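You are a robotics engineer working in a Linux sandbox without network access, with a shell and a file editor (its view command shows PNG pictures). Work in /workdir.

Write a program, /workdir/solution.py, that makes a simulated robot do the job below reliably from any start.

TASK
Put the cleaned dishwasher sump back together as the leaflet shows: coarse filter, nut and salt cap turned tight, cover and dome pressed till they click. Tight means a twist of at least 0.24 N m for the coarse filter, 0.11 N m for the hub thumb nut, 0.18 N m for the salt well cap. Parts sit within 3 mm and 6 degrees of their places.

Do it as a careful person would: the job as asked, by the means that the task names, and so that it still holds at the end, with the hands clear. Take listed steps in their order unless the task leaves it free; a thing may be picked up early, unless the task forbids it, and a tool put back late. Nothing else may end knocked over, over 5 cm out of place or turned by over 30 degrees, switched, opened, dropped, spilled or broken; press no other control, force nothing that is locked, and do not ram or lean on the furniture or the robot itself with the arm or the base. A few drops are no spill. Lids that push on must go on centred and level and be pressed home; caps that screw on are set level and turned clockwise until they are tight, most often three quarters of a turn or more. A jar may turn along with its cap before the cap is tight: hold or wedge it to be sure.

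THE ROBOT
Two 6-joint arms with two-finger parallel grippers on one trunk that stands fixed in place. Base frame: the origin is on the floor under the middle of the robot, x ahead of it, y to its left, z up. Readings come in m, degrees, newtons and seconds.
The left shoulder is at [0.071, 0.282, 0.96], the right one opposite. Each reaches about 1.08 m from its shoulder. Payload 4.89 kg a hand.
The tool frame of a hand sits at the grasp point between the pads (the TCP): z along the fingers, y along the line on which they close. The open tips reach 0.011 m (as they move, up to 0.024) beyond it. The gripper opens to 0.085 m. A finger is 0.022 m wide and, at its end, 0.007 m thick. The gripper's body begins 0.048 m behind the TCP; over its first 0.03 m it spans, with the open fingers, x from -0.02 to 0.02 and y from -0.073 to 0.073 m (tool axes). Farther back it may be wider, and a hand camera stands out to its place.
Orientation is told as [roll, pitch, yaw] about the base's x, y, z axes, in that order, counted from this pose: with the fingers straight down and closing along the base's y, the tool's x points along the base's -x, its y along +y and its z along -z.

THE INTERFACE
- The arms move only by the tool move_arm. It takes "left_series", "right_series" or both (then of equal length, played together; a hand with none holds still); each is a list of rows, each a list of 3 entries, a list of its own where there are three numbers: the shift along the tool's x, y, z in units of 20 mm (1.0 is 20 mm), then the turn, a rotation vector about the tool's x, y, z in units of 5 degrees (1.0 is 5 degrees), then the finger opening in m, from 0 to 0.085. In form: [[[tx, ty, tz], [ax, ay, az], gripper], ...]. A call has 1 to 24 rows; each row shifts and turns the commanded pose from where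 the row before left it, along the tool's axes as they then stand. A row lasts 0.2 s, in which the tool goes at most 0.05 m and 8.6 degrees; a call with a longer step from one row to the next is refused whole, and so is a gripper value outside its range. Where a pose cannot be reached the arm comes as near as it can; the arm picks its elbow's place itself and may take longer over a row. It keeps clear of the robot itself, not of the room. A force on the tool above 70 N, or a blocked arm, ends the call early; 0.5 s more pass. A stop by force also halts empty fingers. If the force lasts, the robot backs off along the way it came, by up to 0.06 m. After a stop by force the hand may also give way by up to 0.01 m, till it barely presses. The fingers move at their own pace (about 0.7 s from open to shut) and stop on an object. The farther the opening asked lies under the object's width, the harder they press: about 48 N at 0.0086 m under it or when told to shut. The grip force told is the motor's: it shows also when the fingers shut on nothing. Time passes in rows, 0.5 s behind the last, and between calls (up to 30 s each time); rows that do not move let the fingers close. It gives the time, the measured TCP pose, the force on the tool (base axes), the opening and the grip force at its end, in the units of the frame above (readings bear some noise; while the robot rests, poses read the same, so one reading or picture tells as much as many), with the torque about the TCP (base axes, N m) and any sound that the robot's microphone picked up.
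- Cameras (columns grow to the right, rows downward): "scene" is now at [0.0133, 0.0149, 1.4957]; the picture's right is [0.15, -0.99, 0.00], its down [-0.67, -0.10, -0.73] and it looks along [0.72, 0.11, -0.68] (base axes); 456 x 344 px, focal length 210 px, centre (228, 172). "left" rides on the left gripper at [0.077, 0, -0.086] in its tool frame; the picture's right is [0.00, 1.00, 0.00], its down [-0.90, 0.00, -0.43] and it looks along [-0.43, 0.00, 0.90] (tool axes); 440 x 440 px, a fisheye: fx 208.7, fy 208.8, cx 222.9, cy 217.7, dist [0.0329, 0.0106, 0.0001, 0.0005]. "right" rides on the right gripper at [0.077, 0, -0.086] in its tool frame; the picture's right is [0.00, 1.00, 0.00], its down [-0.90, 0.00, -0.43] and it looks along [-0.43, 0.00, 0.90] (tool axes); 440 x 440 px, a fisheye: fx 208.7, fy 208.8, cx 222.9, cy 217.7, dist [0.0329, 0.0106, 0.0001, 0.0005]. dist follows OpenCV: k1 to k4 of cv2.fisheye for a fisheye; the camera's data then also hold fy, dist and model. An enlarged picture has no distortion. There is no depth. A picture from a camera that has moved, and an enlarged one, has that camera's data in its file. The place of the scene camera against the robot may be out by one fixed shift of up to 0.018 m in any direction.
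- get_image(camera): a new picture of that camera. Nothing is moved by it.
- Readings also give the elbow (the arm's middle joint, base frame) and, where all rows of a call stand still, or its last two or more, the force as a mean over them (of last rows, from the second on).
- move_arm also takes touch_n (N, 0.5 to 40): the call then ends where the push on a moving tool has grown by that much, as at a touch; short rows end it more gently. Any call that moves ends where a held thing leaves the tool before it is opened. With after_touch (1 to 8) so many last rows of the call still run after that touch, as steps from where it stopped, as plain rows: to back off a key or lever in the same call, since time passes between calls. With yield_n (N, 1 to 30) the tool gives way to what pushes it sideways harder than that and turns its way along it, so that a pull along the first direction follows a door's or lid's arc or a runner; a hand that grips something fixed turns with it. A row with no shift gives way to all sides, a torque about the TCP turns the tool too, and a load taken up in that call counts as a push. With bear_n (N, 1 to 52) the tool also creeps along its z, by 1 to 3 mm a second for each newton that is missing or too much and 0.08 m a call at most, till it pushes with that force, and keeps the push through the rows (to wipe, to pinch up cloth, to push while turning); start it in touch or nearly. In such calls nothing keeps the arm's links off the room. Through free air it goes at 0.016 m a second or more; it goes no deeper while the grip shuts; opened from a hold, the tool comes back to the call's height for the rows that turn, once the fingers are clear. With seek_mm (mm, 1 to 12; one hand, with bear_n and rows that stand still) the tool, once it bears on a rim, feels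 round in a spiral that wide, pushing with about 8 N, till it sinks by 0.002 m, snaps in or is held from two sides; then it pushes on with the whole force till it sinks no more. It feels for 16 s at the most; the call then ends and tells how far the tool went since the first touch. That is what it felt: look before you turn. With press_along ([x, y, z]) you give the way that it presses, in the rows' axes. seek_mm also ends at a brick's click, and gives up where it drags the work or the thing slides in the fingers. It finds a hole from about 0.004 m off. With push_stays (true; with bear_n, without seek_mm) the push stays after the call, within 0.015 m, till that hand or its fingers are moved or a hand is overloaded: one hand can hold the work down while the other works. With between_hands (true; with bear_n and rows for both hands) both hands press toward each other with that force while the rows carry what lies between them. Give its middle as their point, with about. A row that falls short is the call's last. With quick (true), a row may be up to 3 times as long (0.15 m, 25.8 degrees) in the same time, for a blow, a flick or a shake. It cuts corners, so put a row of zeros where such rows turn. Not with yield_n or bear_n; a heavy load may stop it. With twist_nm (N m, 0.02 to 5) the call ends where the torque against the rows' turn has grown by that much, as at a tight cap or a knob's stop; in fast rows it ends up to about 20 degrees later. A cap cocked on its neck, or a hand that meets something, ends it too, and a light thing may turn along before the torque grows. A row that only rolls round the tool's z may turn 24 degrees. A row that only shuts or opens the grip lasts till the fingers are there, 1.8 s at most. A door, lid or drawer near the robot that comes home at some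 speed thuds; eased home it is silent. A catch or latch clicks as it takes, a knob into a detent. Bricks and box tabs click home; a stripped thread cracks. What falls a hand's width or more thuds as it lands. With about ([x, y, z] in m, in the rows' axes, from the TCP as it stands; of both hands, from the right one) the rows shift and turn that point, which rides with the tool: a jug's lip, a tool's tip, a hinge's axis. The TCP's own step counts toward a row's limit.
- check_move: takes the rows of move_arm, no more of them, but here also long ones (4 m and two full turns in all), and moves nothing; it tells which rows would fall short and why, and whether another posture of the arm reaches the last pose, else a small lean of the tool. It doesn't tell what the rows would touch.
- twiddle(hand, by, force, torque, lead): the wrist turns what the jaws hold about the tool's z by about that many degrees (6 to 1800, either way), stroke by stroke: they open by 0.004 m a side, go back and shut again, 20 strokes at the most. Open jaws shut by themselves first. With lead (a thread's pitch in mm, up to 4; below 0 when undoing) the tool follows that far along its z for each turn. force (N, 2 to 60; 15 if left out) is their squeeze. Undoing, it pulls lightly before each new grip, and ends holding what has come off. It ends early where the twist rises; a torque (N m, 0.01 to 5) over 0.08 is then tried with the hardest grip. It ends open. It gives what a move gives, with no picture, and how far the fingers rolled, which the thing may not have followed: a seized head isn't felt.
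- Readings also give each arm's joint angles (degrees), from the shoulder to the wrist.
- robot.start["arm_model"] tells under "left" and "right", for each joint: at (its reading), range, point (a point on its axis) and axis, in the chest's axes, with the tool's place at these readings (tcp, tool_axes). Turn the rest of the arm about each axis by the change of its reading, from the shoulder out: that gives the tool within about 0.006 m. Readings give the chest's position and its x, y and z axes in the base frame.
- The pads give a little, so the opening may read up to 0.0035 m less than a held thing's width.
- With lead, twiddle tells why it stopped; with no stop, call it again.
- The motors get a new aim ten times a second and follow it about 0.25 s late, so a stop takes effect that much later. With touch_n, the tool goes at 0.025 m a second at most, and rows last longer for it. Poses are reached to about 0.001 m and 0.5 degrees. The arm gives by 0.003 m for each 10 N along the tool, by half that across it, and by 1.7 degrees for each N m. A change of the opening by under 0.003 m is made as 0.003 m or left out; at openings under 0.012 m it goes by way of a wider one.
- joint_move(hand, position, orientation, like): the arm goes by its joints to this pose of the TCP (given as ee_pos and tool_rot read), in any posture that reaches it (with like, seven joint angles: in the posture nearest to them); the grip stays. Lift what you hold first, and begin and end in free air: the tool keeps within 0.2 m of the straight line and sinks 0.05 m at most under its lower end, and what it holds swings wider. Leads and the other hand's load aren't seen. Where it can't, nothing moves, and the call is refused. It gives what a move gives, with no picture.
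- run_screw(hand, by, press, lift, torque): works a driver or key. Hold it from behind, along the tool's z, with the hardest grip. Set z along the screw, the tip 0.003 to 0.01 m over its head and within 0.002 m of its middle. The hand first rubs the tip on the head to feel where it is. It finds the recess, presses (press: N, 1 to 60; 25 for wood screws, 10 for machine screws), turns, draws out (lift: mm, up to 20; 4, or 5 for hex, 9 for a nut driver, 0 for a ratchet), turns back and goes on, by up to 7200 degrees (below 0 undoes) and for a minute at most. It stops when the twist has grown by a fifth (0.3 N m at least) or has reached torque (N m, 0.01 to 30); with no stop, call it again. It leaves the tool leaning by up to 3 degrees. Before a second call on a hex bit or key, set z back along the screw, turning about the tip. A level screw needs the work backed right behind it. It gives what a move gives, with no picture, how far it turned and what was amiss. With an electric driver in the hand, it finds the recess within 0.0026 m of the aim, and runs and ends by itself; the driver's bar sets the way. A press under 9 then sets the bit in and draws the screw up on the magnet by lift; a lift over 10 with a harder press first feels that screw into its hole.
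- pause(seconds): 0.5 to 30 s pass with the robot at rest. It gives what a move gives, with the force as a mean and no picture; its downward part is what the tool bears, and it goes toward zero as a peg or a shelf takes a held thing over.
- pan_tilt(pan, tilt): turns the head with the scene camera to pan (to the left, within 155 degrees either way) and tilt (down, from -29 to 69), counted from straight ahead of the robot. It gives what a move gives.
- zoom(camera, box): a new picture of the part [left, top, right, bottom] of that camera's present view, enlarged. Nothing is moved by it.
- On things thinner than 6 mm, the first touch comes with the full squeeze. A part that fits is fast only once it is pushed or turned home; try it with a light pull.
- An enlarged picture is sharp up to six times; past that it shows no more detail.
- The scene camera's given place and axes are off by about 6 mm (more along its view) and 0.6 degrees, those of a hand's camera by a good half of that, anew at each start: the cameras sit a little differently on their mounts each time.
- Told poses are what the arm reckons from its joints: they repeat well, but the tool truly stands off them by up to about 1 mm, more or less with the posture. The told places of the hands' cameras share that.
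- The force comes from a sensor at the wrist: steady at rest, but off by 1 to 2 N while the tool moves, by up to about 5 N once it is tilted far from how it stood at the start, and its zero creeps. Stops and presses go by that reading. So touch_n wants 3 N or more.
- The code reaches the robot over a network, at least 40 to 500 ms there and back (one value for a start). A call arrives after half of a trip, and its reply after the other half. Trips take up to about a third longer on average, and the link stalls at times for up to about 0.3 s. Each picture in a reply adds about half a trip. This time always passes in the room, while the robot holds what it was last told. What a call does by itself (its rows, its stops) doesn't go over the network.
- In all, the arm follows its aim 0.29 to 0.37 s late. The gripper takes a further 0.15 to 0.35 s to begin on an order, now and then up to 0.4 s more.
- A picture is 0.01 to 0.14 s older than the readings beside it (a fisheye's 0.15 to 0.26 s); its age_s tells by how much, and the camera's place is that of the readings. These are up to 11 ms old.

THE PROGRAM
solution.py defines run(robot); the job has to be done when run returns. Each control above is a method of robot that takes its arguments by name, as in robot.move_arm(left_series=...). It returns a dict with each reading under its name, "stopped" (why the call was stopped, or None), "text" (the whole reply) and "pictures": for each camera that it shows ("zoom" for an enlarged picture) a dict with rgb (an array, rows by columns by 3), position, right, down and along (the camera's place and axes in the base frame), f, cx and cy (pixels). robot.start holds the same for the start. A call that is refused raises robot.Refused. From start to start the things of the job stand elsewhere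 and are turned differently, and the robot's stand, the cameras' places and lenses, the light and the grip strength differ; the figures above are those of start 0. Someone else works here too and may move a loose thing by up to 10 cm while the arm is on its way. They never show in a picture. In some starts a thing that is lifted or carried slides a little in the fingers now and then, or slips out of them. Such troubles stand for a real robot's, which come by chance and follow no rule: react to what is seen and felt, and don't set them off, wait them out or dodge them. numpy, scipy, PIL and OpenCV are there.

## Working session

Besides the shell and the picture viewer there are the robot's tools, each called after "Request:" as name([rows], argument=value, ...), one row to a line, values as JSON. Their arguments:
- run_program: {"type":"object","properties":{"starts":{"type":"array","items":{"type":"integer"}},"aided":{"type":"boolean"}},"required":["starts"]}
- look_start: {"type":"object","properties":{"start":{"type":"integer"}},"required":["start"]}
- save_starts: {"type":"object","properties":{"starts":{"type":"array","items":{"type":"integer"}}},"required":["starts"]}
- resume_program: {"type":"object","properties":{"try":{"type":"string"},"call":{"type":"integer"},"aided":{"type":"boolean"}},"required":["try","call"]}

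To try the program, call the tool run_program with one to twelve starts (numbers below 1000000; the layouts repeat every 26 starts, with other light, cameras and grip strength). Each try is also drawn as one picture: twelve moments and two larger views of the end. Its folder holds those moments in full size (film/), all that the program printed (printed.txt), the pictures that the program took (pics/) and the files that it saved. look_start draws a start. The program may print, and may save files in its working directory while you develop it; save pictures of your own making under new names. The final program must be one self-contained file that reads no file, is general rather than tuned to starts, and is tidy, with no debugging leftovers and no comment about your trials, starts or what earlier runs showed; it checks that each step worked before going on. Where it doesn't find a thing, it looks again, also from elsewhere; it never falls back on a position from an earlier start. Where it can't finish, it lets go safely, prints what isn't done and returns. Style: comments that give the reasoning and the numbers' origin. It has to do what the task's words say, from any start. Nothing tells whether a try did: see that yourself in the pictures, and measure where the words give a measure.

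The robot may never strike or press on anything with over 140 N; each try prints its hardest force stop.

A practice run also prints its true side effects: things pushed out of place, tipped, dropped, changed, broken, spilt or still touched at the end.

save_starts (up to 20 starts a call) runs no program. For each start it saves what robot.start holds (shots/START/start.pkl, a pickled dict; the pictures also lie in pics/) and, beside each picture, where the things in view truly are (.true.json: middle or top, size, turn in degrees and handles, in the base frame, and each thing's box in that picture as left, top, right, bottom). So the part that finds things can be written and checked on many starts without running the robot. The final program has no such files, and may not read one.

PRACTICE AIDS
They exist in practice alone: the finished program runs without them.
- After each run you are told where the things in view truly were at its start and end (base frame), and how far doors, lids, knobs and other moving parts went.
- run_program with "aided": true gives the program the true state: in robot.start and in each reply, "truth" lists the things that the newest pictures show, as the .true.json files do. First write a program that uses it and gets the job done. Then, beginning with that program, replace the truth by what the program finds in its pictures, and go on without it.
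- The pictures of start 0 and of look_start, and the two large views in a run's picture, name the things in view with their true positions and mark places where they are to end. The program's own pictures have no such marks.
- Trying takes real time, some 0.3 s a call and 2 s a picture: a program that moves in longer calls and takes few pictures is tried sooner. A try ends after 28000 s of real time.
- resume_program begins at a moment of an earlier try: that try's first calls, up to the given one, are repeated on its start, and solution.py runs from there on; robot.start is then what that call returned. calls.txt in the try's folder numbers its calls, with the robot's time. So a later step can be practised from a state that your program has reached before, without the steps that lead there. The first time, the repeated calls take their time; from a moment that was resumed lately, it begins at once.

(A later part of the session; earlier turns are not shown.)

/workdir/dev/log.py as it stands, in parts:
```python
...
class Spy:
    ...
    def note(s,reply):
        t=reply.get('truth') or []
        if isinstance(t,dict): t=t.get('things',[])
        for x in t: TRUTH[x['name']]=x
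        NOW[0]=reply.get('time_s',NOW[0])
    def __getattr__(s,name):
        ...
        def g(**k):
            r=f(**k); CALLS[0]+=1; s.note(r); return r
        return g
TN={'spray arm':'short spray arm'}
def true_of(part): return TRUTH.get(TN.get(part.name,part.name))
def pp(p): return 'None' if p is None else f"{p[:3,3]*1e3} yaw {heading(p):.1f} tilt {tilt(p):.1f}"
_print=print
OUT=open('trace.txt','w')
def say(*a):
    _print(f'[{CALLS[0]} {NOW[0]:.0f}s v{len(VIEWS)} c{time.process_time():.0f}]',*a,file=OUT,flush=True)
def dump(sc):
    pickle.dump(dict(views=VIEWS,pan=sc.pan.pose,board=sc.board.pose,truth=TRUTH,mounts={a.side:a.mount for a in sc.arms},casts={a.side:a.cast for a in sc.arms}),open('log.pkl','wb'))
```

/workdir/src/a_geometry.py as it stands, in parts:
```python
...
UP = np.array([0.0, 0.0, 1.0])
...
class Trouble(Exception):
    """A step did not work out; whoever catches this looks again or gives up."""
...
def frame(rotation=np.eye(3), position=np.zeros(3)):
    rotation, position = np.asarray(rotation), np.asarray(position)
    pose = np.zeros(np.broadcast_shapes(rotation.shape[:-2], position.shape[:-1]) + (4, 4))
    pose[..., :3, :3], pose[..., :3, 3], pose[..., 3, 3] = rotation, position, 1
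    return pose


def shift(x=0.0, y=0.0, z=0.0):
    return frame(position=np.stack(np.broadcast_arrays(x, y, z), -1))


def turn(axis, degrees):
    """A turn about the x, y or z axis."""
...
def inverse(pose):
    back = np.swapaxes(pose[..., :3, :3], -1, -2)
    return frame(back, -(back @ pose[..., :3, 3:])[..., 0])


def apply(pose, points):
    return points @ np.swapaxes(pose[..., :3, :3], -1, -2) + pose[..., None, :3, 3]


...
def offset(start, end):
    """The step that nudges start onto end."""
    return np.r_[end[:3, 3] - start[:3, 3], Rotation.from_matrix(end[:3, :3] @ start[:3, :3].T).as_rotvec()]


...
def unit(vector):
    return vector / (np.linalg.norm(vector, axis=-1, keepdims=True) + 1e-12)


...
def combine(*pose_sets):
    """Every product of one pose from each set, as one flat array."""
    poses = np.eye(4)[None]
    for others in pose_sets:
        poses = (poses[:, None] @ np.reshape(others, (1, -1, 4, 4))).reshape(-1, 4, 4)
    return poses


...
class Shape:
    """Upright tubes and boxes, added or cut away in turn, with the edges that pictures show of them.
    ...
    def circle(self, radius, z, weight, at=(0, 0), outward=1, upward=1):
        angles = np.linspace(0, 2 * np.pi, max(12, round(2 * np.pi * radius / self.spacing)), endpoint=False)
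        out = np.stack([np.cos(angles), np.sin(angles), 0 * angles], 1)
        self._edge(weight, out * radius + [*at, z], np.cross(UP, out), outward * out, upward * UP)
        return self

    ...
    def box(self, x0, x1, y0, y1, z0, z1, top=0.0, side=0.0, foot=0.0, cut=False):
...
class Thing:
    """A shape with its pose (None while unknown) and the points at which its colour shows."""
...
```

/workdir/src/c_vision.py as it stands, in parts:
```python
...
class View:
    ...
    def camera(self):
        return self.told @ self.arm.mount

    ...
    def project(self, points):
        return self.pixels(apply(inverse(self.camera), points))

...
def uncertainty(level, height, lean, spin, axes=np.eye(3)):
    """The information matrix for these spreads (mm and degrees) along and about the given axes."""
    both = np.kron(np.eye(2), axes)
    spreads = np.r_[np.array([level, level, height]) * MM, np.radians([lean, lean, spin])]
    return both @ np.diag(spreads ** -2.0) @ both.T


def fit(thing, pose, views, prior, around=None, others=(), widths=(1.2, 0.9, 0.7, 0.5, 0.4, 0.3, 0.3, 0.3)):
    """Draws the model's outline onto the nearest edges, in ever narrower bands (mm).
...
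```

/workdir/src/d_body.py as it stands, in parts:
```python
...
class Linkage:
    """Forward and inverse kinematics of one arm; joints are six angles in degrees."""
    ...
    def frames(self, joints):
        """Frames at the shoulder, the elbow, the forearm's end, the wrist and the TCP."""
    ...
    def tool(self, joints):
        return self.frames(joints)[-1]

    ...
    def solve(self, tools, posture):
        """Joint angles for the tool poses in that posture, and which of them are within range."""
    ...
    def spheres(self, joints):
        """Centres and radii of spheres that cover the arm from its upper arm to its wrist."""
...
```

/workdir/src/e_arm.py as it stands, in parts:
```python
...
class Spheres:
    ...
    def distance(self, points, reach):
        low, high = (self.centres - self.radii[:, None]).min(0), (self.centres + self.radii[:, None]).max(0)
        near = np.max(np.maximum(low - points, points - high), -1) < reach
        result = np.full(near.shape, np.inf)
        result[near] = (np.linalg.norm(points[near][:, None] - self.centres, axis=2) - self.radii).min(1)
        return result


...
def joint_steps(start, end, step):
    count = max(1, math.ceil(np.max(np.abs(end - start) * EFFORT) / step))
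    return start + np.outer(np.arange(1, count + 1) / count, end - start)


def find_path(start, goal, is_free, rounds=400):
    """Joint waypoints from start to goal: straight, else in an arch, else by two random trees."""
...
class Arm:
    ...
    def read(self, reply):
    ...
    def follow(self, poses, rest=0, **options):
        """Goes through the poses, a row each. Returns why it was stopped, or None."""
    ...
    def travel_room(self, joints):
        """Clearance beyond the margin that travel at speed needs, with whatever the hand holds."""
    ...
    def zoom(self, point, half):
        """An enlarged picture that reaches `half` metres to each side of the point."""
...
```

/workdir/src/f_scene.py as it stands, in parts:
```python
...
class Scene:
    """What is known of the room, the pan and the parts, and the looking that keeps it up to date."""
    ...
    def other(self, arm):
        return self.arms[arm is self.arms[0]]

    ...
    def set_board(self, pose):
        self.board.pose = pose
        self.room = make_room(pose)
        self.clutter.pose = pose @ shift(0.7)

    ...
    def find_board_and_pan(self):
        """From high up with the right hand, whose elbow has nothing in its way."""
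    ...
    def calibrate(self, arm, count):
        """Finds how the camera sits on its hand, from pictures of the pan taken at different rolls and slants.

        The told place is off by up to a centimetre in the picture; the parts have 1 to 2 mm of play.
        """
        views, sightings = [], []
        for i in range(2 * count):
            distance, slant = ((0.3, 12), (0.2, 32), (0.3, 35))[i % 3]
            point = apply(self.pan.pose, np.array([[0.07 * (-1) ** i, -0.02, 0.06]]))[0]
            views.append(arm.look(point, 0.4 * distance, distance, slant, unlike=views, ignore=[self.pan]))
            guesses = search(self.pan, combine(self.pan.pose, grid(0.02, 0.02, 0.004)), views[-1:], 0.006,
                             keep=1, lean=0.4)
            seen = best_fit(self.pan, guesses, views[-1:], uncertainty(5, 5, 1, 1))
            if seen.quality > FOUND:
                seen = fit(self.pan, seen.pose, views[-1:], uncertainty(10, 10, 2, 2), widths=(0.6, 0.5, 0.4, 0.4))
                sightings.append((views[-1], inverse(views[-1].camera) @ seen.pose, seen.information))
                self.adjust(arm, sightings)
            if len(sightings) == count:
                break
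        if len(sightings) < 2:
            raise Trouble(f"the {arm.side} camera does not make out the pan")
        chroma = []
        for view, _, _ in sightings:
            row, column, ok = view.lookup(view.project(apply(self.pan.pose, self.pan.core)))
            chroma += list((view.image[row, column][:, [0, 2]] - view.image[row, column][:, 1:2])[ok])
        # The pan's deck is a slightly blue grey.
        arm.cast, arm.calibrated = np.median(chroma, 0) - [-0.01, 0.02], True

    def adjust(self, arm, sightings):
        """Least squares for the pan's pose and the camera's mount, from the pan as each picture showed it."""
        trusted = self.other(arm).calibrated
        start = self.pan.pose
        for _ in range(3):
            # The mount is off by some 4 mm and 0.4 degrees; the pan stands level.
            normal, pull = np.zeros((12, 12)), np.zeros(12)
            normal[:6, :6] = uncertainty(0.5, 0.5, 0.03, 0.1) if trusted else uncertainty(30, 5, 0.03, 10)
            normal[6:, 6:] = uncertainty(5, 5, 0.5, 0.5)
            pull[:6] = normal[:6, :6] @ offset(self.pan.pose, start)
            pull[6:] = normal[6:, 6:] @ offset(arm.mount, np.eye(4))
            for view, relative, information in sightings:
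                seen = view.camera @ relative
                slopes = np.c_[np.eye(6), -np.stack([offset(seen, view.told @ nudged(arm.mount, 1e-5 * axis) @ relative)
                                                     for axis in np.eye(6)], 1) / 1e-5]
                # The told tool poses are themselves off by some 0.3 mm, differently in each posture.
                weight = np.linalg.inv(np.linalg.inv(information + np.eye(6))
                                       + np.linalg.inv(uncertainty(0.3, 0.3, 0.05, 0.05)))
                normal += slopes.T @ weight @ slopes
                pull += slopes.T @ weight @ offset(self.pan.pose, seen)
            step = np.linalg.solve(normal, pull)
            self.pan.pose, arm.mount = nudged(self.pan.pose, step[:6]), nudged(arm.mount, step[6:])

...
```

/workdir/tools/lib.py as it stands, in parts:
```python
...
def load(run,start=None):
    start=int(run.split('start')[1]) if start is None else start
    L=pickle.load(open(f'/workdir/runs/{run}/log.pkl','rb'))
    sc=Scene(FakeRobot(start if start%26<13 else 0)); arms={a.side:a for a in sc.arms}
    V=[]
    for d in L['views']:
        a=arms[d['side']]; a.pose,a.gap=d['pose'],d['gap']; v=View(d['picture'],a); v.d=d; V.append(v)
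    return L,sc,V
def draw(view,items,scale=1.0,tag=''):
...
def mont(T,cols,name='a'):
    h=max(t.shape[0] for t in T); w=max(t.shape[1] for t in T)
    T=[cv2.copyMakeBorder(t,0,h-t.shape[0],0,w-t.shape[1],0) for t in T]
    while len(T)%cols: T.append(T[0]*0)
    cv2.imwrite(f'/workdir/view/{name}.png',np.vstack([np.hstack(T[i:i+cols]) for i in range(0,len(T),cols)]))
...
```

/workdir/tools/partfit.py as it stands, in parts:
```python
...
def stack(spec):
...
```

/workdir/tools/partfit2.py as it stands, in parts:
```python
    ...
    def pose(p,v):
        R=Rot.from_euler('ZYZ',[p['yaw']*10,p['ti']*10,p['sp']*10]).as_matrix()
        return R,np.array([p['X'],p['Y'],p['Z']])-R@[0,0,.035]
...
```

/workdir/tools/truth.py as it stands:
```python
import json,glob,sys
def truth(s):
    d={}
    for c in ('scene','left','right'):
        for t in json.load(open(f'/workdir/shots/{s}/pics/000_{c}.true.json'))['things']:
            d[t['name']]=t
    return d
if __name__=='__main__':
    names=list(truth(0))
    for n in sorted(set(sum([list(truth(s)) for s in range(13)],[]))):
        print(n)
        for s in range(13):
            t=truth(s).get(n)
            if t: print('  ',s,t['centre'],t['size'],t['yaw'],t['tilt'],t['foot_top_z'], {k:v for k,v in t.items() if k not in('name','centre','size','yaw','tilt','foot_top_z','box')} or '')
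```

View /workdir/runs/015_start38/film.png

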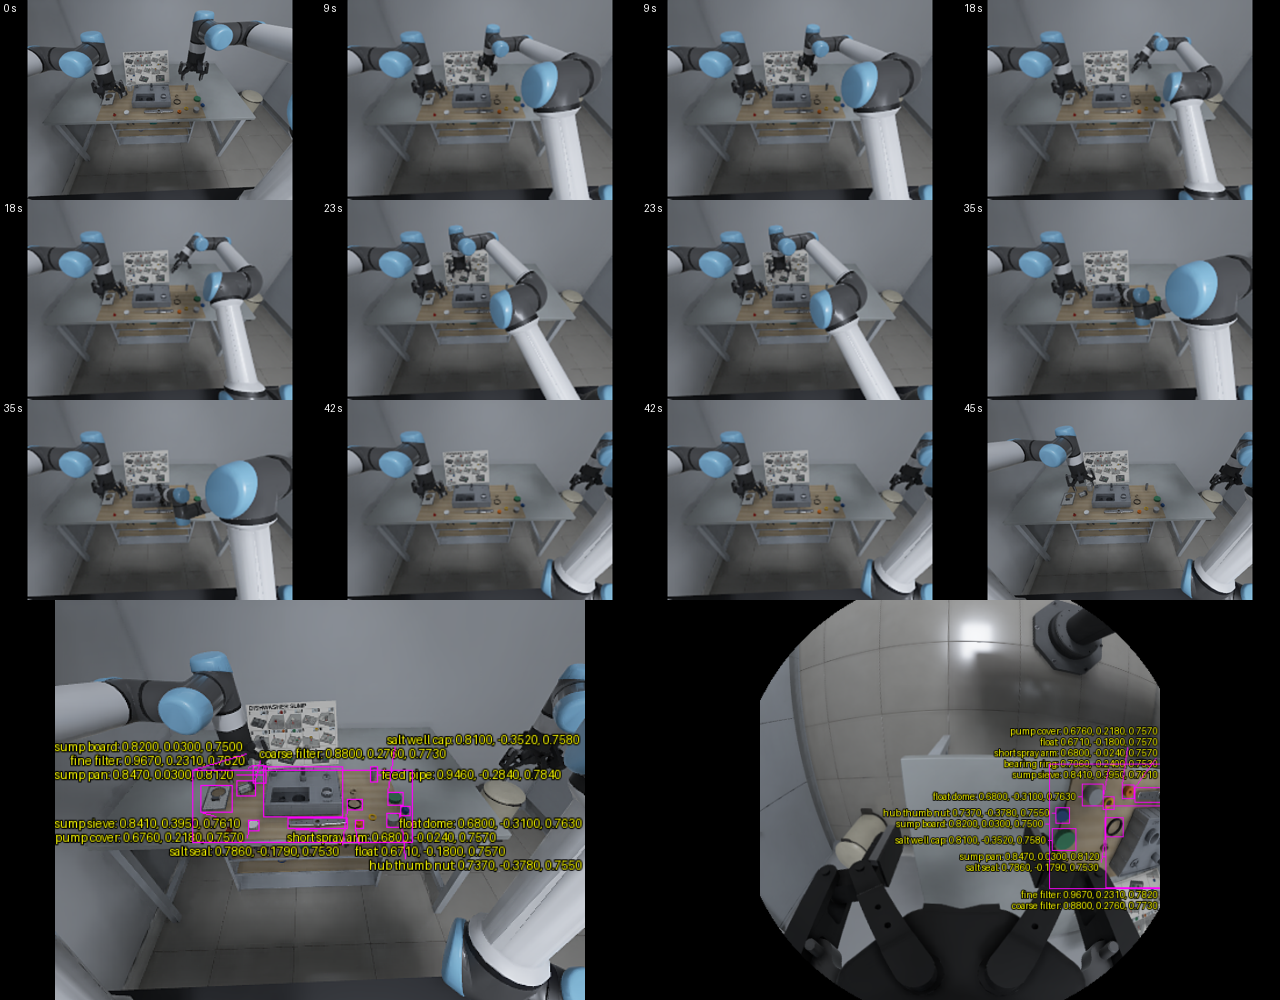

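```bash
cd /workdir; python - <<'EOF'
p='dev/log.py'; s=open(p).read()
s=s.replace("""r=f(**k); CALLS[0]+=1; s.note(r); return r""","""r=f(**k); CALLS[0]+=1; s.note(r)
            side='left' if ('left_series' in k or k.get('hand')=='left') else 'right'
            extra=[l for l in r['text'].splitlines() if not l.startswith(('left_','right_','time_s','chest','head pan','truth','elbow'))]
            if name!='zoom':
                _print(CALLS[0],name,side,len(k.get(side+'_series',[])),{a:b for a,b in k.items() if not a.endswith('series') and a!='press_along'},'pos',r.get(side+'_ee_pos'),'rot',r.get(side+'_tool_rot'),'j',r.get(side+'_joint angles'),'F',r.get(side+'_contact_force'),'M',r.get(side+'_ft_torque'),'gap',r.get(side+'_finger_gap'),r.get(side+'_finger_force'),r.get('stopped') or '',' | '.join(extra)[:400],file=CL,flush=True)
            return r""")
s=s.replace("OUT=open('trace.txt','w')","OUT=open('trace.txt','w'); CL=open('moves.txt','w')")
s+='''_ti=Trouble.__init__
def _tr(self,*a):
    _ti(self,*a); say('TROUBLE',*a)
Trouble.__init__=_tr
'''
open(p,'w').write(s)
p='src/f_scene.py'; s=open(p).read()
s=s.replace('''        trusted = self.other(arm).calibrated
        start = self.pan.pose
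''','''        trusted = self.other(arm).calibrated
''').replace("def adjust(self, arm, sightings):","def adjust(self, arm, sightings, start):").replace("self.adjust(arm, sightings)","self.adjust(arm, sightings, start)").replace("        views, sightings = [], []\n","        views, sightings, start = [], [], self.pan.pose\n")
open(p,'w').write(s)
EOF
cat > dev/t_cal.py <<'EOF'
def run(robot):
    sc=Scene(Spy(robot))
    try:
        TAG[0]='first'; sc.find_board_and_pan(); say('board',pp(sc.board.pose),'pan',pp(sc.pan.pose))
        for arm,n in zip(sc.arms,(6,5)):
            TAG[0]='cal'; sc.calibrate(arm,n); say(arm.side,offset(np.eye(4),arm.mount)*1e3,arm.cast,'pan',pp(sc.pan.pose))
    except Exception: say(traceback.format_exc())
    finally: dump(sc)
EOF
./mk t_cal
```

```text
(no output)
```

Request:
run_program(starts=[38], aided=true)

```text
start 38: the program ran to its end; ended at 46 s after 20 calls; force stops 0; side effects: none; picture: runs/016_start38/film.png
truly, at the start (base frame, m): sump pan middle [0.847, 0.03, 0.812], turned -90.0 degrees; check valve middle [0.657, 0.304, 0.759], turned 25.0 degrees; sump sieve middle [0.841, 0.395, 0.761], turned 3.0 degrees; fine filter middle [0.967, 0.231, 0.782], turned 85.0 degrees; bearing ring middle [0.706, -0.24, 0.753], turned 173.0 degrees; short spray arm middle [0.68, -0.024, 0.757], turned 91.0 degrees; float middle [0.671, -0.18, 0.757], turned 130.0 degrees; salt seal middle [0.786, -0.179, 0.753], turned 105.0 degrees; feed pipe middle [0.946, -0.284, 0.784], turned 160.0 degrees; pump cover middle [0.676, 0.218, 0.757], turned -178.0 degrees; coarse filter middle [0.88, 0.276, 0.773], turned 116.0 degrees; hub thumb nut middle [0.737, -0.378, 0.755], turned -102.0 degrees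; float dome middle [0.68, -0.31, 0.763], turned -90.0 degrees; salt well cap middle [0.81, -0.352, 0.758], turned -167.0 degrees
truly, at the end (base frame, m): sump pan middle [0.847, 0.03, 0.812], turned -90.0 degrees; check valve middle [0.657, 0.304, 0.759], turned 25.0 degrees; sump sieve middle [0.841, 0.395, 0.761], turned 3.0 degrees; fine filter middle [0.967, 0.231, 0.782], turned 85.0 degrees; bearing ring middle [0.706, -0.24, 0.753], turned 173.0 degrees; short spray arm middle [0.68, -0.024, 0.757], turned 91.0 degrees; float middle [0.671, -0.18, 0.757], turned 130.0 degrees; salt seal middle [0.786, -0.179, 0.753], turned 105.0 degrees; feed pipe middle [0.946, -0.284, 0.784], turned 160.0 degrees; pump cover middle [0.676, 0.218, 0.757], turned -178.0 degrees; coarse filter middle [0.88, 0.276, 0.773], turned 116.0 degrees; hub thumb nut middle [0.737, -0.378, 0.755], turned -102.0 degrees; float dome middle [0.68, -0.31, 0.763], turned -90.0 degrees; salt well cap middle [0.81, -0.352, 0.758], turned -167.0 degrees; sump board middle [0.82, 0.03, 0.75], turned -90.0 degrees
```

```bash
cd /workdir; r=$(ls -d runs/* | tail -1); cut -c1-200 $r/trace.txt | tail; tail -7 $r/moves.txt | cut -c1-700
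```

```text
  File "solution.py", line 1423, in run
    TAG[0]='cal'; sc.calibrate(arm,n); say(arm.side,offset(np.eye(4),arm.mount)*1e3,arm.cast,'pan',pp(sc.pan.pose))
                  ~~~~~~~~~~~~^^^^^^^
  File "solution.py", line 1186, in calibrate
    views.append(arm.look(point, 0.4 * distance, distance, slant, unlike=views, ignore=[self.pan]))
                 ~~~~~~~~^^^^^^^^^^^^^^^^^^^^^^^^^^^^^^^^^^^^^^^^^^^^^^^^^^^^^^^^^^^^^^^^^^^^^^^^^
  File "solution.py", line 1044, in look
    raise Trouble(f"the {self.side} camera gets no free view")
<run_path>.Trouble: the left camera gets no free view

12 move_arm right 15 {} pos [0.7216, -0.0094, 0.8806] rot [-44.0, 6.5, 110.0] j [24.3, 40.9, 0.0, 98.5, 183.2, 97.7, -91.4] F [-0.1, -0.2, 1.6] M [-0.03, 0.11, -0.04] gap 0.0852 0.2  right joints allow a turn about the tool's z of: [260.0, -80.0]
14 move_arm right 24 {} pos [0.6808, -0.0213, 0.9191] rot [54.8, 4.4, -65.2] j [20.1, 36.0, 0.0, 110.5, 201.3, 83.7, 90.9] F [1.1, 0.5, 1.3] M [-0.11, 0.17, -0.03] gap 0.0852 0.1  right joints allow a turn about the tool's z of: [80.0, -260.0]
15 move_arm right 5 {} pos [0.6786, -0.0223, 0.9214] rot [54.8, 10.1, -68.5] j [19.8, 35.8, 0.0, 111.1, 202.0, 82.9, 97.3] F [0.9, 0.4, 2.3] M [-0.16, 0.25, -0.01] gap 0.0852 0.1  right joints allow a turn about the tool's z of: [70.0, -270.0]
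17 move_arm right 20 {} pos [0.5988, -0.6206, 1.0192] rot [-0.1, 0.1, 0.0] j [-33.8, 11.5, 0.0, 95.6, 107.0, 90.1, -33.8] F [0.7, 0.4, -0.2] M [-0.06, 0.13, -0.01] gap 0.0852 0.1  right joints allow a turn about the tool's z of: [200.0, -140.0]
18 move_arm left 16 {} pos [0.5765, 0.1148, 1.005] rot [-9.7, 13.6, 23.7] j [11.0, 16.0, 0.0, 92.2, 102.5, 74.3, 35.1] F [-1.5, 0.5, 0.7] M [-0.05, -0.24, 0.03] gap 0.0852 0.1 stopped in row 8 (left hand): the arm was blocked; the commanded pose is now the measured one left joints allow a turn about the tool's z of: [210.0, -140.0] | the left forearm leant on something, up to 69 N | hardest press of base, trunk or arm so far: 45 N | stops so far: 1 | stopped in row 8 (left hand): the arm was blocked; the commanded pose is now the measured one
19 move_arm left 10 {} pos [0.579, 0.1136, 1.0065] rot [-9.8, 13.3, 23.8] j [11.2, 16.1, 0.0, 91.8, 102.7, 74.3, 35.4] F [-1.6, 1.2, 0.5] M [-0.14, -0.25, 0.04] gap 0.0852 0.0 stopped in row 2 (left hand): the arm was blocked; the commanded pose is now the measured one left joints allow a turn about the tool's z of: [210.0, -140.0] | the left forearm leant on something, up to 46 N | hardest press of base, trunk or arm so far: 46 N | stops so far: 2 | stopped in row 2 (left hand): the arm was blocked; the commanded pose is now the measured one
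20 move_arm left 11 {} pos [0.5848, 0.1118, 1.0077] rot [-9.6, 12.9, 24.8] j [11.4, 16.6, 0.0, 91.1, 103.0, 74.7, 36.6] F [-1.7, 0.9, 0.6] M [-0.09, -0.28, 0.04] gap 0.0852 0.0 stopped in row 2 (left hand): the arm was blocked (forearm on something outside); the commanded pose is now the measured one left joints allow a turn about the tool's z of: [210.0, -130.0] | the left forearm leant on something, up to 46 N | hardest press of base, trunk or arm so far: 46 N | stops so far: 3 | stopped in row 2 (left hand): the arm was blocked (forearm on something outside); the commanded pose is now the measured one
```

```bash
cd /workdir; head -3 runs/016_start38/trace.txt | cut -c1-200; cat > tools/c3.py <<'EOF'
exec(open('/workdir/tools/lib.py').read())
L,sc,V=load('016_start38')
sc.set_board(L['board']); print(pp(L['board']))
arm=sc.arms[1]; print(arm.joints)
for q in (arm.joints,[11,16,92.2,102.5,74.3,35.1],[11.4,16.6,91.1,103,74.7,36.6]):
    c,r=arm.linkage.spheres(np.array([q],float)); print((sc.room[3].distance(c,1)-r)[0]*1e3); 
print(c[0,3:13])
print(sc.room[3].pose)
EOF
python tools/c3.py; python - <<'EOF'
import cv2,numpy as np
T=[cv2.imread(f'/workdir/shots/{s}/pics/000_{c}.png') for s in (12,) for c in ('scene','left')]
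T=[cv2.resize(t,(int(t.shape[1]*440/t.shape[0]),440)) for t in T]
cv2.imwrite('/workdir/view/a.png',np.hstack(T))
EOF
```

```text
[3 2s v2 c4] board [814.98  26.73 749.  ] yaw -0.1 tilt 0.0 pan [838.4  29.2 749. ] yaw -90.4 tilt 0.0
[16 37s v8 c9] right [ 0.16  1.86 -6.69  2.44 -1.71 -3.74] [-0.03  0.05] pan [836.27  28.43 748.86] yaw -90.1 tilt 0.0
[18 44s v8 c9] TROUBLE the left arm did not get through (stopped in row 8 (left hand): the arm was blocked; the commanded pose is now the measured one)
[814.98  26.73 749.  ] yaw -0.15 tilt 0.00
[  2.8  -5.2 109.7 104.4  90.    2.8]
[289.1  223.4  181.88  39.19  94.25 153.68  28.76  26.34  17.15   9.7   11.79  41.07  83.8  117.83 137.48 174.44 156.81 242.66 257.92]
[287.63 214.2  159.72   5.79  63.4  125.57   2.83  16.99  52.15  95.19 141.73 189.7  238.37 274.57 290.43 317.06 292.48 397.9  413.91]
[288.08 214.77 160.17   6.08  63.78 126.05   3.25  19.73  56.26  99.64 146.28 194.28 242.96 279.16 295.05 321.59 297.01 402.36 418.43]
[[0.18 0.39 1.37]
 [0.17 0.33 1.37]
 [0.15 0.26 1.37]
 [0.22 0.38 1.35]
 [0.27 0.37 1.34]
 [0.32 0.36 1.32]
 [0.36 0.35 1.31]
 [0.41 0.34 1.29]
 [0.46 0.33 1.28]
 [0.5  0.32 1.26]]
[[-0.91 -0.39 -0.14  0.26]
 [ 0.41 -0.86 -0.31  0.43]
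 [ 0.   -0.34  0.94  1.37]
 [ 0.    0.    0.    1.  ]]
```

```bash
cd /workdir; cat > dev/t_room.py <<'EOF'
def run(robot):
    sc=Scene(Spy(robot)); P=[]
    try:
        TAG[0]='first'; sc.find_board_and_pan(); arm=sc.arms[0]
        TAG[0]='cal'; sc.calibrate(arm,6); say(arm.side,offset(np.eye(4),arm.mount)*1e3,arm.cast,'pan',pp(sc.pan.pose))
        corner=sc.room[3].pose[:3,3]
        TAG[0]='room'
        for eye in ([0.62,0.05,1.15],[0.75,0.1,1.35],[0.45,-0.05,1.4],[0.4,0.05,1.1],[0.8,0.3,1.25]):
            z=unit(corner+[-0.03,0,0.03]-np.array(eye)); x=unit(np.cross(z,UP)); base=frame(np.stack([x,np.cross(z,x),z],1),eye)
            tools=combine(base,turn('y',np.array([0,-20,20,-35,35])),turn('x',np.array([-15,-30,0,-45])),turn('z',np.arange(0,360,20)),inverse(arm.camera_in_tool))
            q,ok=arm.linkage.solve(tools,arm.posture); ok&=arm.travel_room(q)>=0
            done=False
            for i in np.flatnonzero(ok)[:6]:
                way=find_path(arm.joints,q[i],lambda j:(arm.travel_room(j)>=0)&(np.abs(np.abs(j[:,4])-90)<70),60)
                if way is None: continue
                poses=[]
                for a,b in zip([arm.joints]+way,way): poses+=list(arm.linkage.tool(joint_steps(a,b,4)))
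                if arm.follow(poses,rest=4): continue
                arm.zoom(corner,0.1); arm.zoom(corner+[-0.1,0.05,0.1],0.45); done=True; break
            say(eye,done,ok.sum())
        for pan,t in ((65,10),(110,10),(-70,30),(-120,20)):
            try:
                robot.pan_tilt(pan=pan,tilt=t); P.append(robot.get_image(camera='scene')['pictures']['scene'])
            except Exception as e: say(e)
        pickle.dump(P,open('head.pkl','wb'))
    except Exception: say(traceback.format_exc())
    finally: dump(sc)
EOF
./mk t_room
```

```text
(no output)
```

Request:
run_program(starts=[38], aided=true)

```text
start 38: the program ran to its end; ended at 102 s after 44 calls; force stops 0; side effects: none; picture: runs/017_start38/film.png
truly, at the start (base frame, m): sump pan middle [0.847, 0.03, 0.812], turned -90.0 degrees; check valve middle [0.657, 0.304, 0.759], turned 25.0 degrees; sump sieve middle [0.841, 0.395, 0.761], turned 3.0 degrees; fine filter middle [0.967, 0.231, 0.782], turned 85.0 degrees; bearing ring middle [0.706, -0.24, 0.753], turned 173.0 degrees; short spray arm middle [0.68, -0.024, 0.757], turned 91.0 degrees; float middle [0.671, -0.18, 0.757], turned 130.0 degrees; salt seal middle [0.786, -0.179, 0.753], turned 105.0 degrees; feed pipe middle [0.946, -0.284, 0.784], turned 160.0 degrees; pump cover middle [0.676, 0.218, 0.757], turned -178.0 degrees; coarse filter middle [0.88, 0.276, 0.773], turned 116.0 degrees; hub thumb nut middle [0.737, -0.378, 0.755], turned -102.0 degrees; float dome middle [0.68, -0.31, 0.763], turned -90.0 degrees; salt well cap middle [0.81, -0.352, 0.758], turned -167.0 degrees
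truly, at the end (base frame, m): sump pan middle [0.847, 0.03, 0.812], turned -90.0 degrees; check valve middle [0.657, 0.304, 0.759], turned 25.0 degrees; sump sieve middle [0.841, 0.395, 0.761], turned 3.0 degrees; fine filter middle [0.967, 0.231, 0.782], turned 85.0 degrees; bearing ring middle [0.706, -0.24, 0.753], turned 173.0 degrees; short spray arm middle [0.68, -0.024, 0.757], turned 91.0 degrees; float middle [0.671, -0.18, 0.757], turned 130.0 degrees; salt seal middle [0.786, -0.179, 0.753], turned 105.0 degrees; pump cover middle [0.676, 0.218, 0.757], turned -178.0 degrees; coarse filter middle [0.88, 0.276, 0.773], turned 116.0 degrees; hub thumb nut middle [0.737, -0.378, 0.755], turned -102.0 degrees; float dome middle [0.68, -0.31, 0.763], turned -90.0 degrees; salt well cap middle [0.81, -0.352, 0.758], turned -167.0 degrees
```

```bash
cd /workdir; r=$(ls -d runs/* | tail -1); cut -c1-200 $r/trace.txt | tail; cat > tools/c4.py <<'EOF'
exec(open('/workdir/tools/lib.py').read())
L,sc,V=load(sys.argv[1]); sc.arms[0].mount=L['mounts']['right']
sc.set_board(shift(0.82,0.03,0.749))
pn=Thing('p',Shape(spacing=12).box(0,940,-30,0,0,640,top=1,side=1,foot=1))
T=[draw(v,[(pn,sc.room[3].pose)],0.6,i) for i,v in enumerate(V) if v.d['tag']=='room']
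mont(T,4)
EOF
python tools/c4.py $(basename $r)
```

```text
[16 37s v8 c9] right [-0.09  2.05 -7.07  2.66 -1.18 -4.42] [-0.03  0.05] pan [836.25  28.24 748.92] yaw -90.0 tilt 0.0
[22 55s v10 c9] [0.62, 0.05, 1.15] True 29
[28 75s v12 c9] [0.75, 0.1, 1.35] True 23
[32 84s v14 c9] [0.45, -0.05, 1.4] True 255
[36 93s v16 c9] [0.4, 0.05, 1.1] True 64
[36 93s v16 c9] [0.8, 0.3, 1.25] False 0
```

View /workdir/view/a.png

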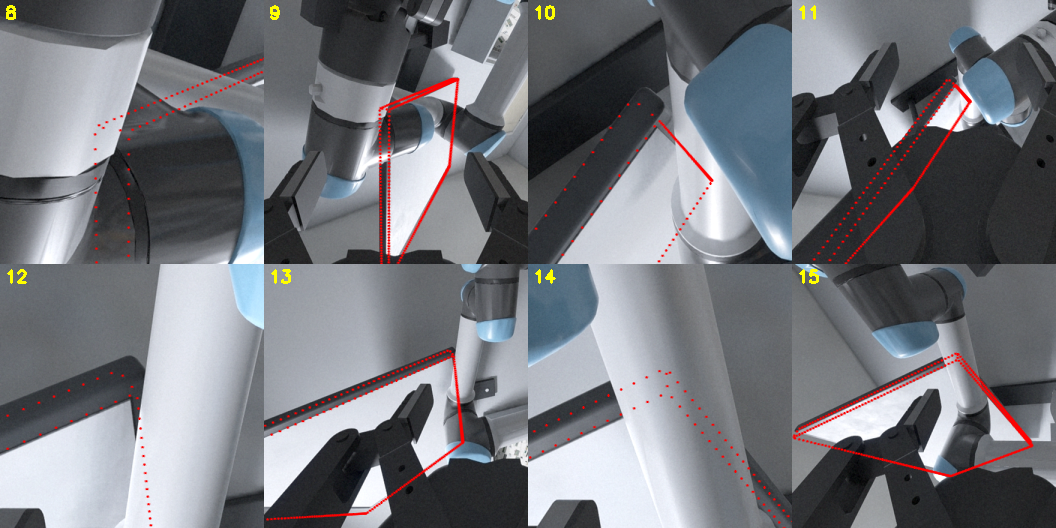

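```bash
cd /workdir; python - <<'EOF'
import pickle,cv2,numpy as np
P=pickle.load(open('runs/017_start38/head.pkl','rb'))
T=[np.clip((p['rgb'][:,:,::-1]/255.)**0.7*255,0,255).astype(np.uint8) for p in P]
cv2.imwrite('view/a.png',np.vstack([np.hstack(T[:2]),np.hstack(T[2:])]))
EOF
```

```text
(no output)
```

View /workdir/view/a.png

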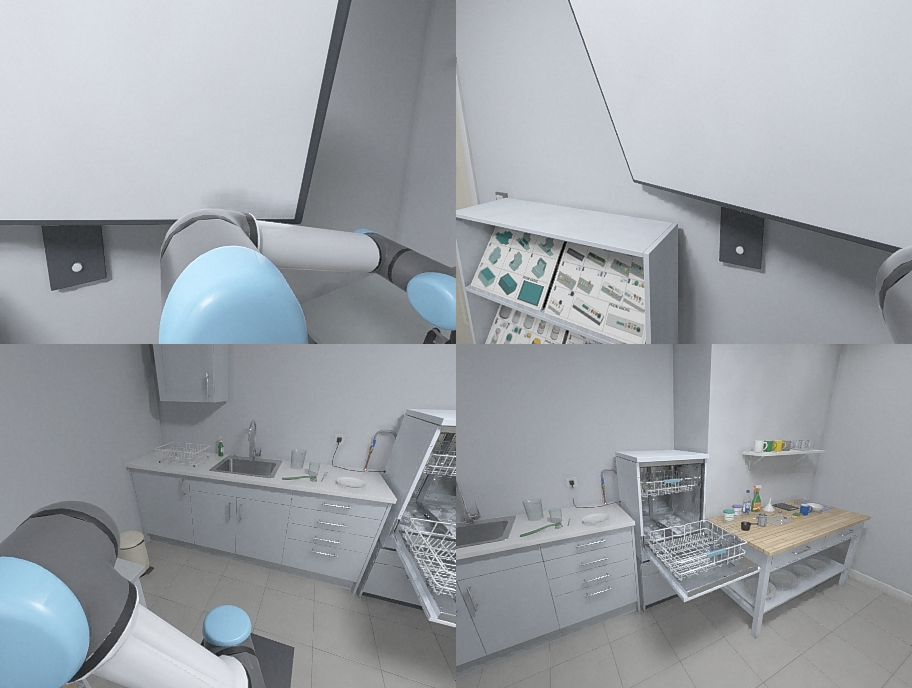

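```bash
cd /workdir; cat > tools/c5.py <<'EOF'
exec(open('/workdir/tools/lib.py').read())
L,sc,V=load('017_start38'); sc.arms[0].mount=L['mounts']['right']
T=[]
for i in (10,12):
    im=draw(V[i],[],1.2,i)
    for k in range(0,440,50):
        cv2.putText(im,str(k),(int(k*1.2),520),0,0.4,(0,0,255),1); cv2.putText(im,str(k),(0,int(k*1.2)),0,0.4,(0,0,255),1)
        for m in range(0,440,50): cv2.circle(im,(int(k*1.2),int(m*1.2)),1,(0,0,255),-1)
    T.append(im); print(V[i].rgb.shape,V[i].camera[:3,3])
mont(T,2)
EOF
python tools/c5.py
```

```text
(440, 440, 3) [0.75 0.09 1.35]
(440, 440, 3) [ 0.45 -0.06  1.4 ]
```

View /workdir/view/a.png

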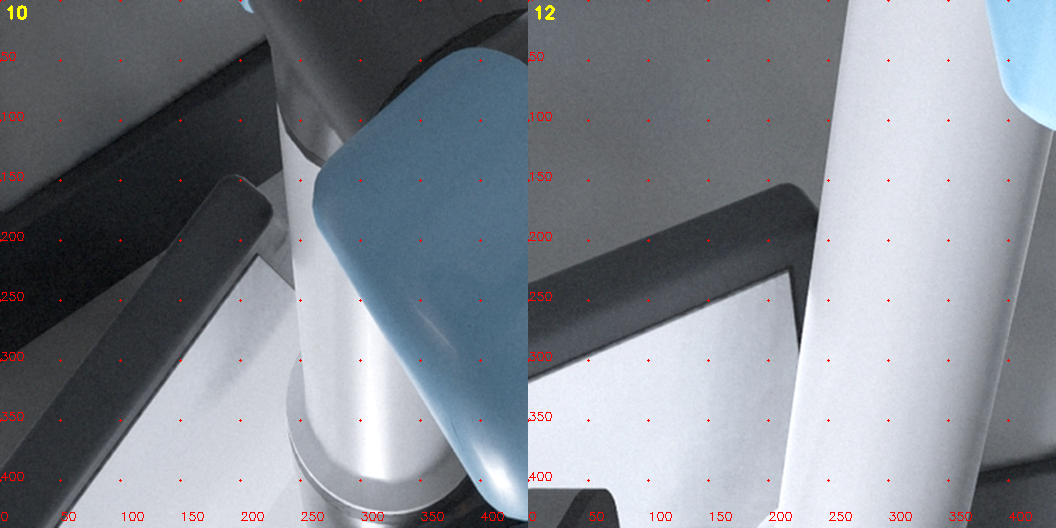

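```bash
cd /workdir; cat > tools/c6.py <<'EOF'
exec(open('/workdir/tools/lib.py').read())
L,sc,V=load('017_start38'); sc.arms[0].mount=L['mounts']['right']
def ray(v,uv): return v.camera[:3,3],v.camera[:3,:3]@unit(np.r_[(np.array(uv)-v.middle)/v.focal,1])
A=np.zeros((3,3));b=np.zeros(3)
for v,uv in((V[10],(215,212)),(V[12],(217,225))):
    o,d=ray(v,uv); P=np.eye(3)-np.outer(d,d); A+=P; b+=P@o
c=np.linalg.solve(A,b); print(c*1e3,[v.project(c[None]) for v in (V[10],V[12])])
pose=shift(*c)@turn('z',155.8)@turn('x',-20)
def mk(b,bl,t,W=900,H=600):
    s=Shape(spacing=8).box(0,W,-3,0,0,H,top=1,side=1,foot=1)
    return Thing('p',s,colour='white',core=np.array([[0.1,0,0.1]]))
pn=mk(0,0,0)
vs=[V[i] for i in (9,10,11,12,13,14,15)]
f=fit(pn,pose,vs,uncertainty(3,3,2,2),widths=(8,6,4,3,2,2,1.5,1.5,1,1)); print(f.quality,f.pose[:3,3]*1e3,Rotation.from_matrix(f.pose[:3,:3]).as_euler('ZXY',degrees=True))
pose=f.pose
# housing silhouettes: intersect picture points with planes
for v,uv in((V[10],(227,176)),(V[10],(192,144)),(V[12],(220,152)),(V[12],(0,232)),(V[10],(0,400))):
    o,d=ray(v,uv); o=apply(inverse(pose),o[None])[0]; d=pose[:3,:3].T@d
    print(uv,[((o+d*(y-o[1])/d[1])*1e3).round() for y in(-0.003,-0.02,-0.035,-0.045)])
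hs=Thing('h',Shape(spacing=8).box(-14,914,-38,-3,-14,614,top=1,side=1,foot=1))
mont([draw(v,[(pn,pose),(hs,pose)],0.8,i) for i,v in enumerate(V) if i in(10,12,14,13,15,9)],3)
EOF
python tools/c6.py
```

```text
[ 260.02  426.99 1377.02] [array([[213.84, 212.35]]), array([[218.26, 225.15]])]
0.6454533809293828 [ 258.94  427.82 1377.1 ] [156.17 -19.52   0.13]
(227, 176) [array([-13.,  -3., -18.]), array([ 76., -20., -22.]), array([154., -35., -26.]), array([207., -45., -28.])]
(192, 144) [array([-119.,   -3.,  -14.]), array([-46., -20., -17.]), array([ 18., -35., -21.]), array([ 61., -45., -23.])]
(220, 152) [array([-42.,  -3.,  -6.]), array([-25., -20., -14.]), array([-10., -35., -21.]), array([ -0., -45., -25.])]
(0, 232) [array([-45.,  -3.,  92.]), array([-29., -20.,  89.]), array([-14., -35.,  87.]), array([ -5., -45.,  85.])]
(0, 400) [array([-118.,   -3.,  108.]), array([-46., -20., 123.]), array([ 19., -35., 136.]), array([ 61., -45., 145.])]
```

View /workdir/view/a.png

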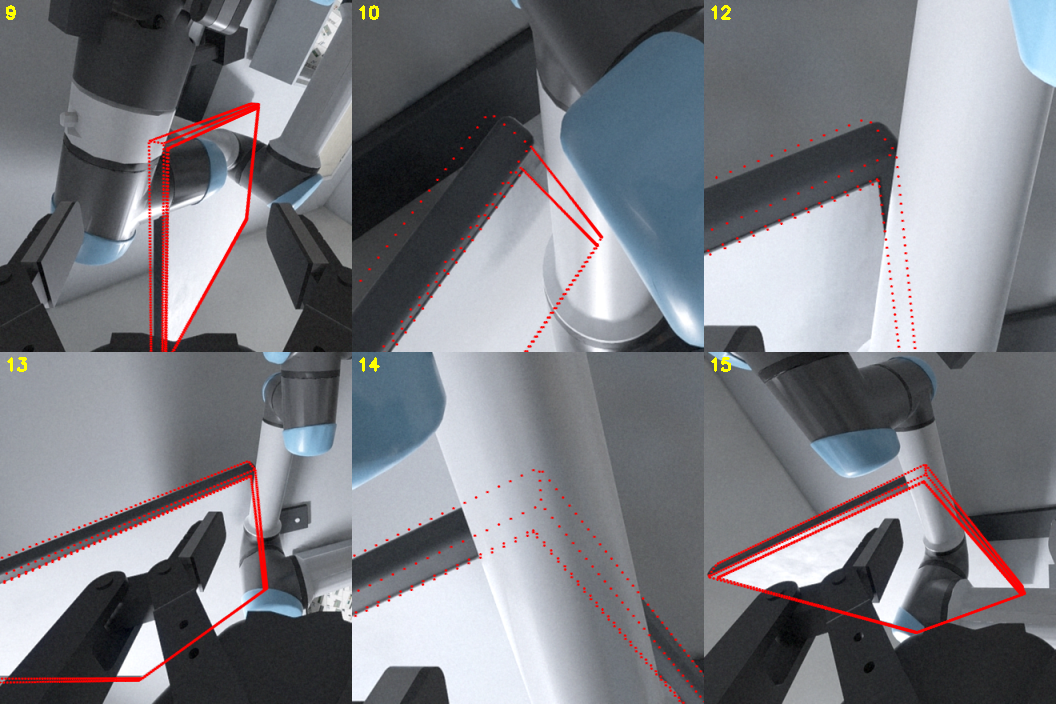

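```bash
cd /workdir; cat > tools/c7.py <<'EOF'
exec(open('/workdir/tools/lib.py').read())
K=Linkage('left')
pn=Thing('p',Shape().box(-17,917,-33,0,-19,620),shift(0.259,0.428,1.377)@turn('z',156.1)@turn('x',-19.8))
for q in ([2.8,-5.2,109.7,104.4,90,2.8],[11,16,92.2,102.5,74.3,35.1],[11.4,16.6,91.1,103,74.7,36.6]):
    q=np.array(q,float); c,r=K.spheres(q[None]); print((pn.distance(c,1)-r)[0][3:12]*1e3)
    el=K.frames(q)[1]; inw=-1
    a=apply(el,np.array([[0,(0.007+y)*inw,0] for y in np.linspace(0.02,0.14,20)])); b=apply(el,np.array([[0,0.007*inw,z] for z in np.linspace(0.01,0.39,80)]))
    print('  capsules',(pn.distance(a,1)-0.055).min()*1e3,(pn.distance(b,1)-0.038).min()*1e3)
for s in range(13):
    S=pickle.load(open(f'/workdir/shots/{s}/start.pkl','rb')); print(s,np.delete(S['left_joint angles'],2),np.delete(S['right_joint angles'],2))
EOF
python tools/c7.py; python tools/truth.py | grep -A14 "sump board" | cut -c1-100
```

```text
[ 39.81  95.11 154.8   29.66  27.5   18.35   7.     2.37  21.75]
  capsules 62.36844332255247 9.367165623555614
[  7.42  65.2  127.56   4.73  11.45  37.14  77.3  122.84 170.36]
  capsules 30.761354742885377 21.030933138748626
[  7.73  65.6  128.07   5.18  13.2   41.12  81.84 127.51 175.07]
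  capsules 31.10422551241692 22.046852280859806
0 [ -4.5   6.2  97.  103.2  89.9  -4.6] [19.   9.8 82.6 92.4 90.  19. ]
1 [12.9  3.5 92.8 96.3 90.  12.9] [  6.2   5.8 102.1 107.9  90.    6.2]
2 [-21.  -29.7 130.9 101.2  90.  -21. ] [-11.9  17.2  89.5 106.7  90.  -11.8]
3 [ 20.  -18.7 113.2  94.4  89.9  19.9] [ 3.7  6.9 91.9 98.7 90.   3.8]
4 [-12.   11.2  86.5  97.7  90.  -12.1] [17.2 14.5 79.4 93.8 90.  17.3]
5 [  6.3  -2.3 104.  101.6  90.    6.4] [ 11.3   2.3  97.9 100.1  90.   11.3]
6 [-148.5  -78.2   42.   -36.2   90.  -148.6] [ -4.   17.   88.5 105.5  90.   -3.9]
7 [  4.2  -3.9 108.2 104.3  90.    4.1] [ 13.9   6.7 100.8 107.6  90.   13.8]
8 [  3.4  -4.5 109.6 105.1  90.    3.3] [  6.5  -1.6 106.5 104.9  90.    6.5]
9 [-10.4   0.   97.5  97.5  90.  -10.4] [ 20.   12.3  90.8 103.2  90.   20.1]
10 [ 1.  14.9 83.  97.9 90.   0.9] [ 12.7   4.7 100.5 105.3  90.   12.7]
11 [  4.5 -19.6 113.2  93.5  90.    4.4] [  2.9  14.7  86.7 101.5  90.    2.9]
12 [  2.8  -5.2 109.7 104.4  90.    2.8] [  1.7   9.9  98.5 108.3  90.    1.7]
sump board
   6 [0.82, -0.02, 0.75] [0.8, 0.41, 0.021] -90.0 0 [0.74, 0.761] 
   7 [0.82, 0.03, 0.75] [0.8, 0.41, 0.021] -90.0 0 [0.74, 0.761] 
   10 [0.87, 0.08, 0.75] [0.8, 0.41, 0.021] -90.0 0 [0.74, 0.761] 
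sump pan
   0 [0.894, 0.091, 0.812] [0.3, 0.244, 0.127] 86.0 0 [0.749, 0.876] 
   1 [0.847, 0.03, 0.812] [0.3, 0.244, 0.127] -90.0 0 [0.749, 0.876] 
   2 [0.897, -0.07, 0.812] [0.3, 0.244, 0.127] -90.0 0 [0.749, 0.876] 
   3 [0.847, 0.03, 0.812] [0.3, 0.244, 0.127] -90.0 0 [0.749, 0.876] 
   4 [0.847, 0.13, 0.812] [0.3, 0.244, 0.127] -90.0 0 [0.749, 0.876] 
   5 [0.894, 0.097, 0.812] [0.3, 0.244, 0.127] -90.0 0 [0.749, 0.876] 
   6 [0.847, -0.02, 0.812] [0.3, 0.244, 0.127] -90.0 0 [0.749, 0.876] 
   7 [0.847, 0.03, 0.812] [0.3, 0.244, 0.127] -90.0 0 [0.749, 0.876] 
   8 [0.847, 0.03, 0.812] [0.3, 0.244, 0.127] -90.0 0 [0.749, 0.876] 
   9 [0.897, 0.13, 0.812] [0.3, 0.244, 0.127] -90.0 0 [0.749, 0.876] 
```

```bash
cd /workdir; cat > tools/c8.py <<'EOF'
exec(open('/workdir/tools/lib.py').read())
L,sc,V=load('017_start38'); sc.arms[0].mount=L['mounts']['right']
K=Linkage('left'); S=pickle.load(open('runs/017_start38/log.pkl','rb'))
q=np.array(json.loads(sys.argv[1]),float); c,r=K.spheres(q[None]); c=c[0]
T=[]
for i in (13,15,10,12):
    v=V[i]; im=draw(v,[],1.2,i)
    for p,rad in zip(c[:13],r):
        d=unit(p-v.camera[:3,3]); a=unit(np.cross(d,UP)); b=np.cross(d,a); t=np.linspace(0,6.283,60)
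        uv=(v.project(p+rad*(np.outer(np.cos(t),a)+np.outer(np.sin(t),b)))+0.5)*1.2
        cv2.polylines(im,[uv.round().astype(np.int32)],True,(0,0,255),1,cv2.LINE_AA)
    T.append(im)
mont(T,2)
EOF
grep -o '"left_joint angles": [^]]*]' -r runs/017_start38 | head -2; python -c "
import json;d=json.load(open('runs/017_start38/pics/000_left.json'));print(d)"; python tools/c8.py "[2.8,-5.2,109.7,104.4,90,2.8]"
```

```text
{'position': [0.4389, 0.2198, 1.1388], 'right': [0.0014, 1.0, 0.0], 'down': [0.903, -0.0013, 0.4297], 'along': [0.4297, -0.0005, -0.903], 'f': 208.7, 'cx': 222.9, 'cy': 217.7, 'fy': 208.8, 'dist': [0.0329, 0.0106, 0.0001, 0.0005], 'model': 'fisheye', 'age_s': 0.221}
```

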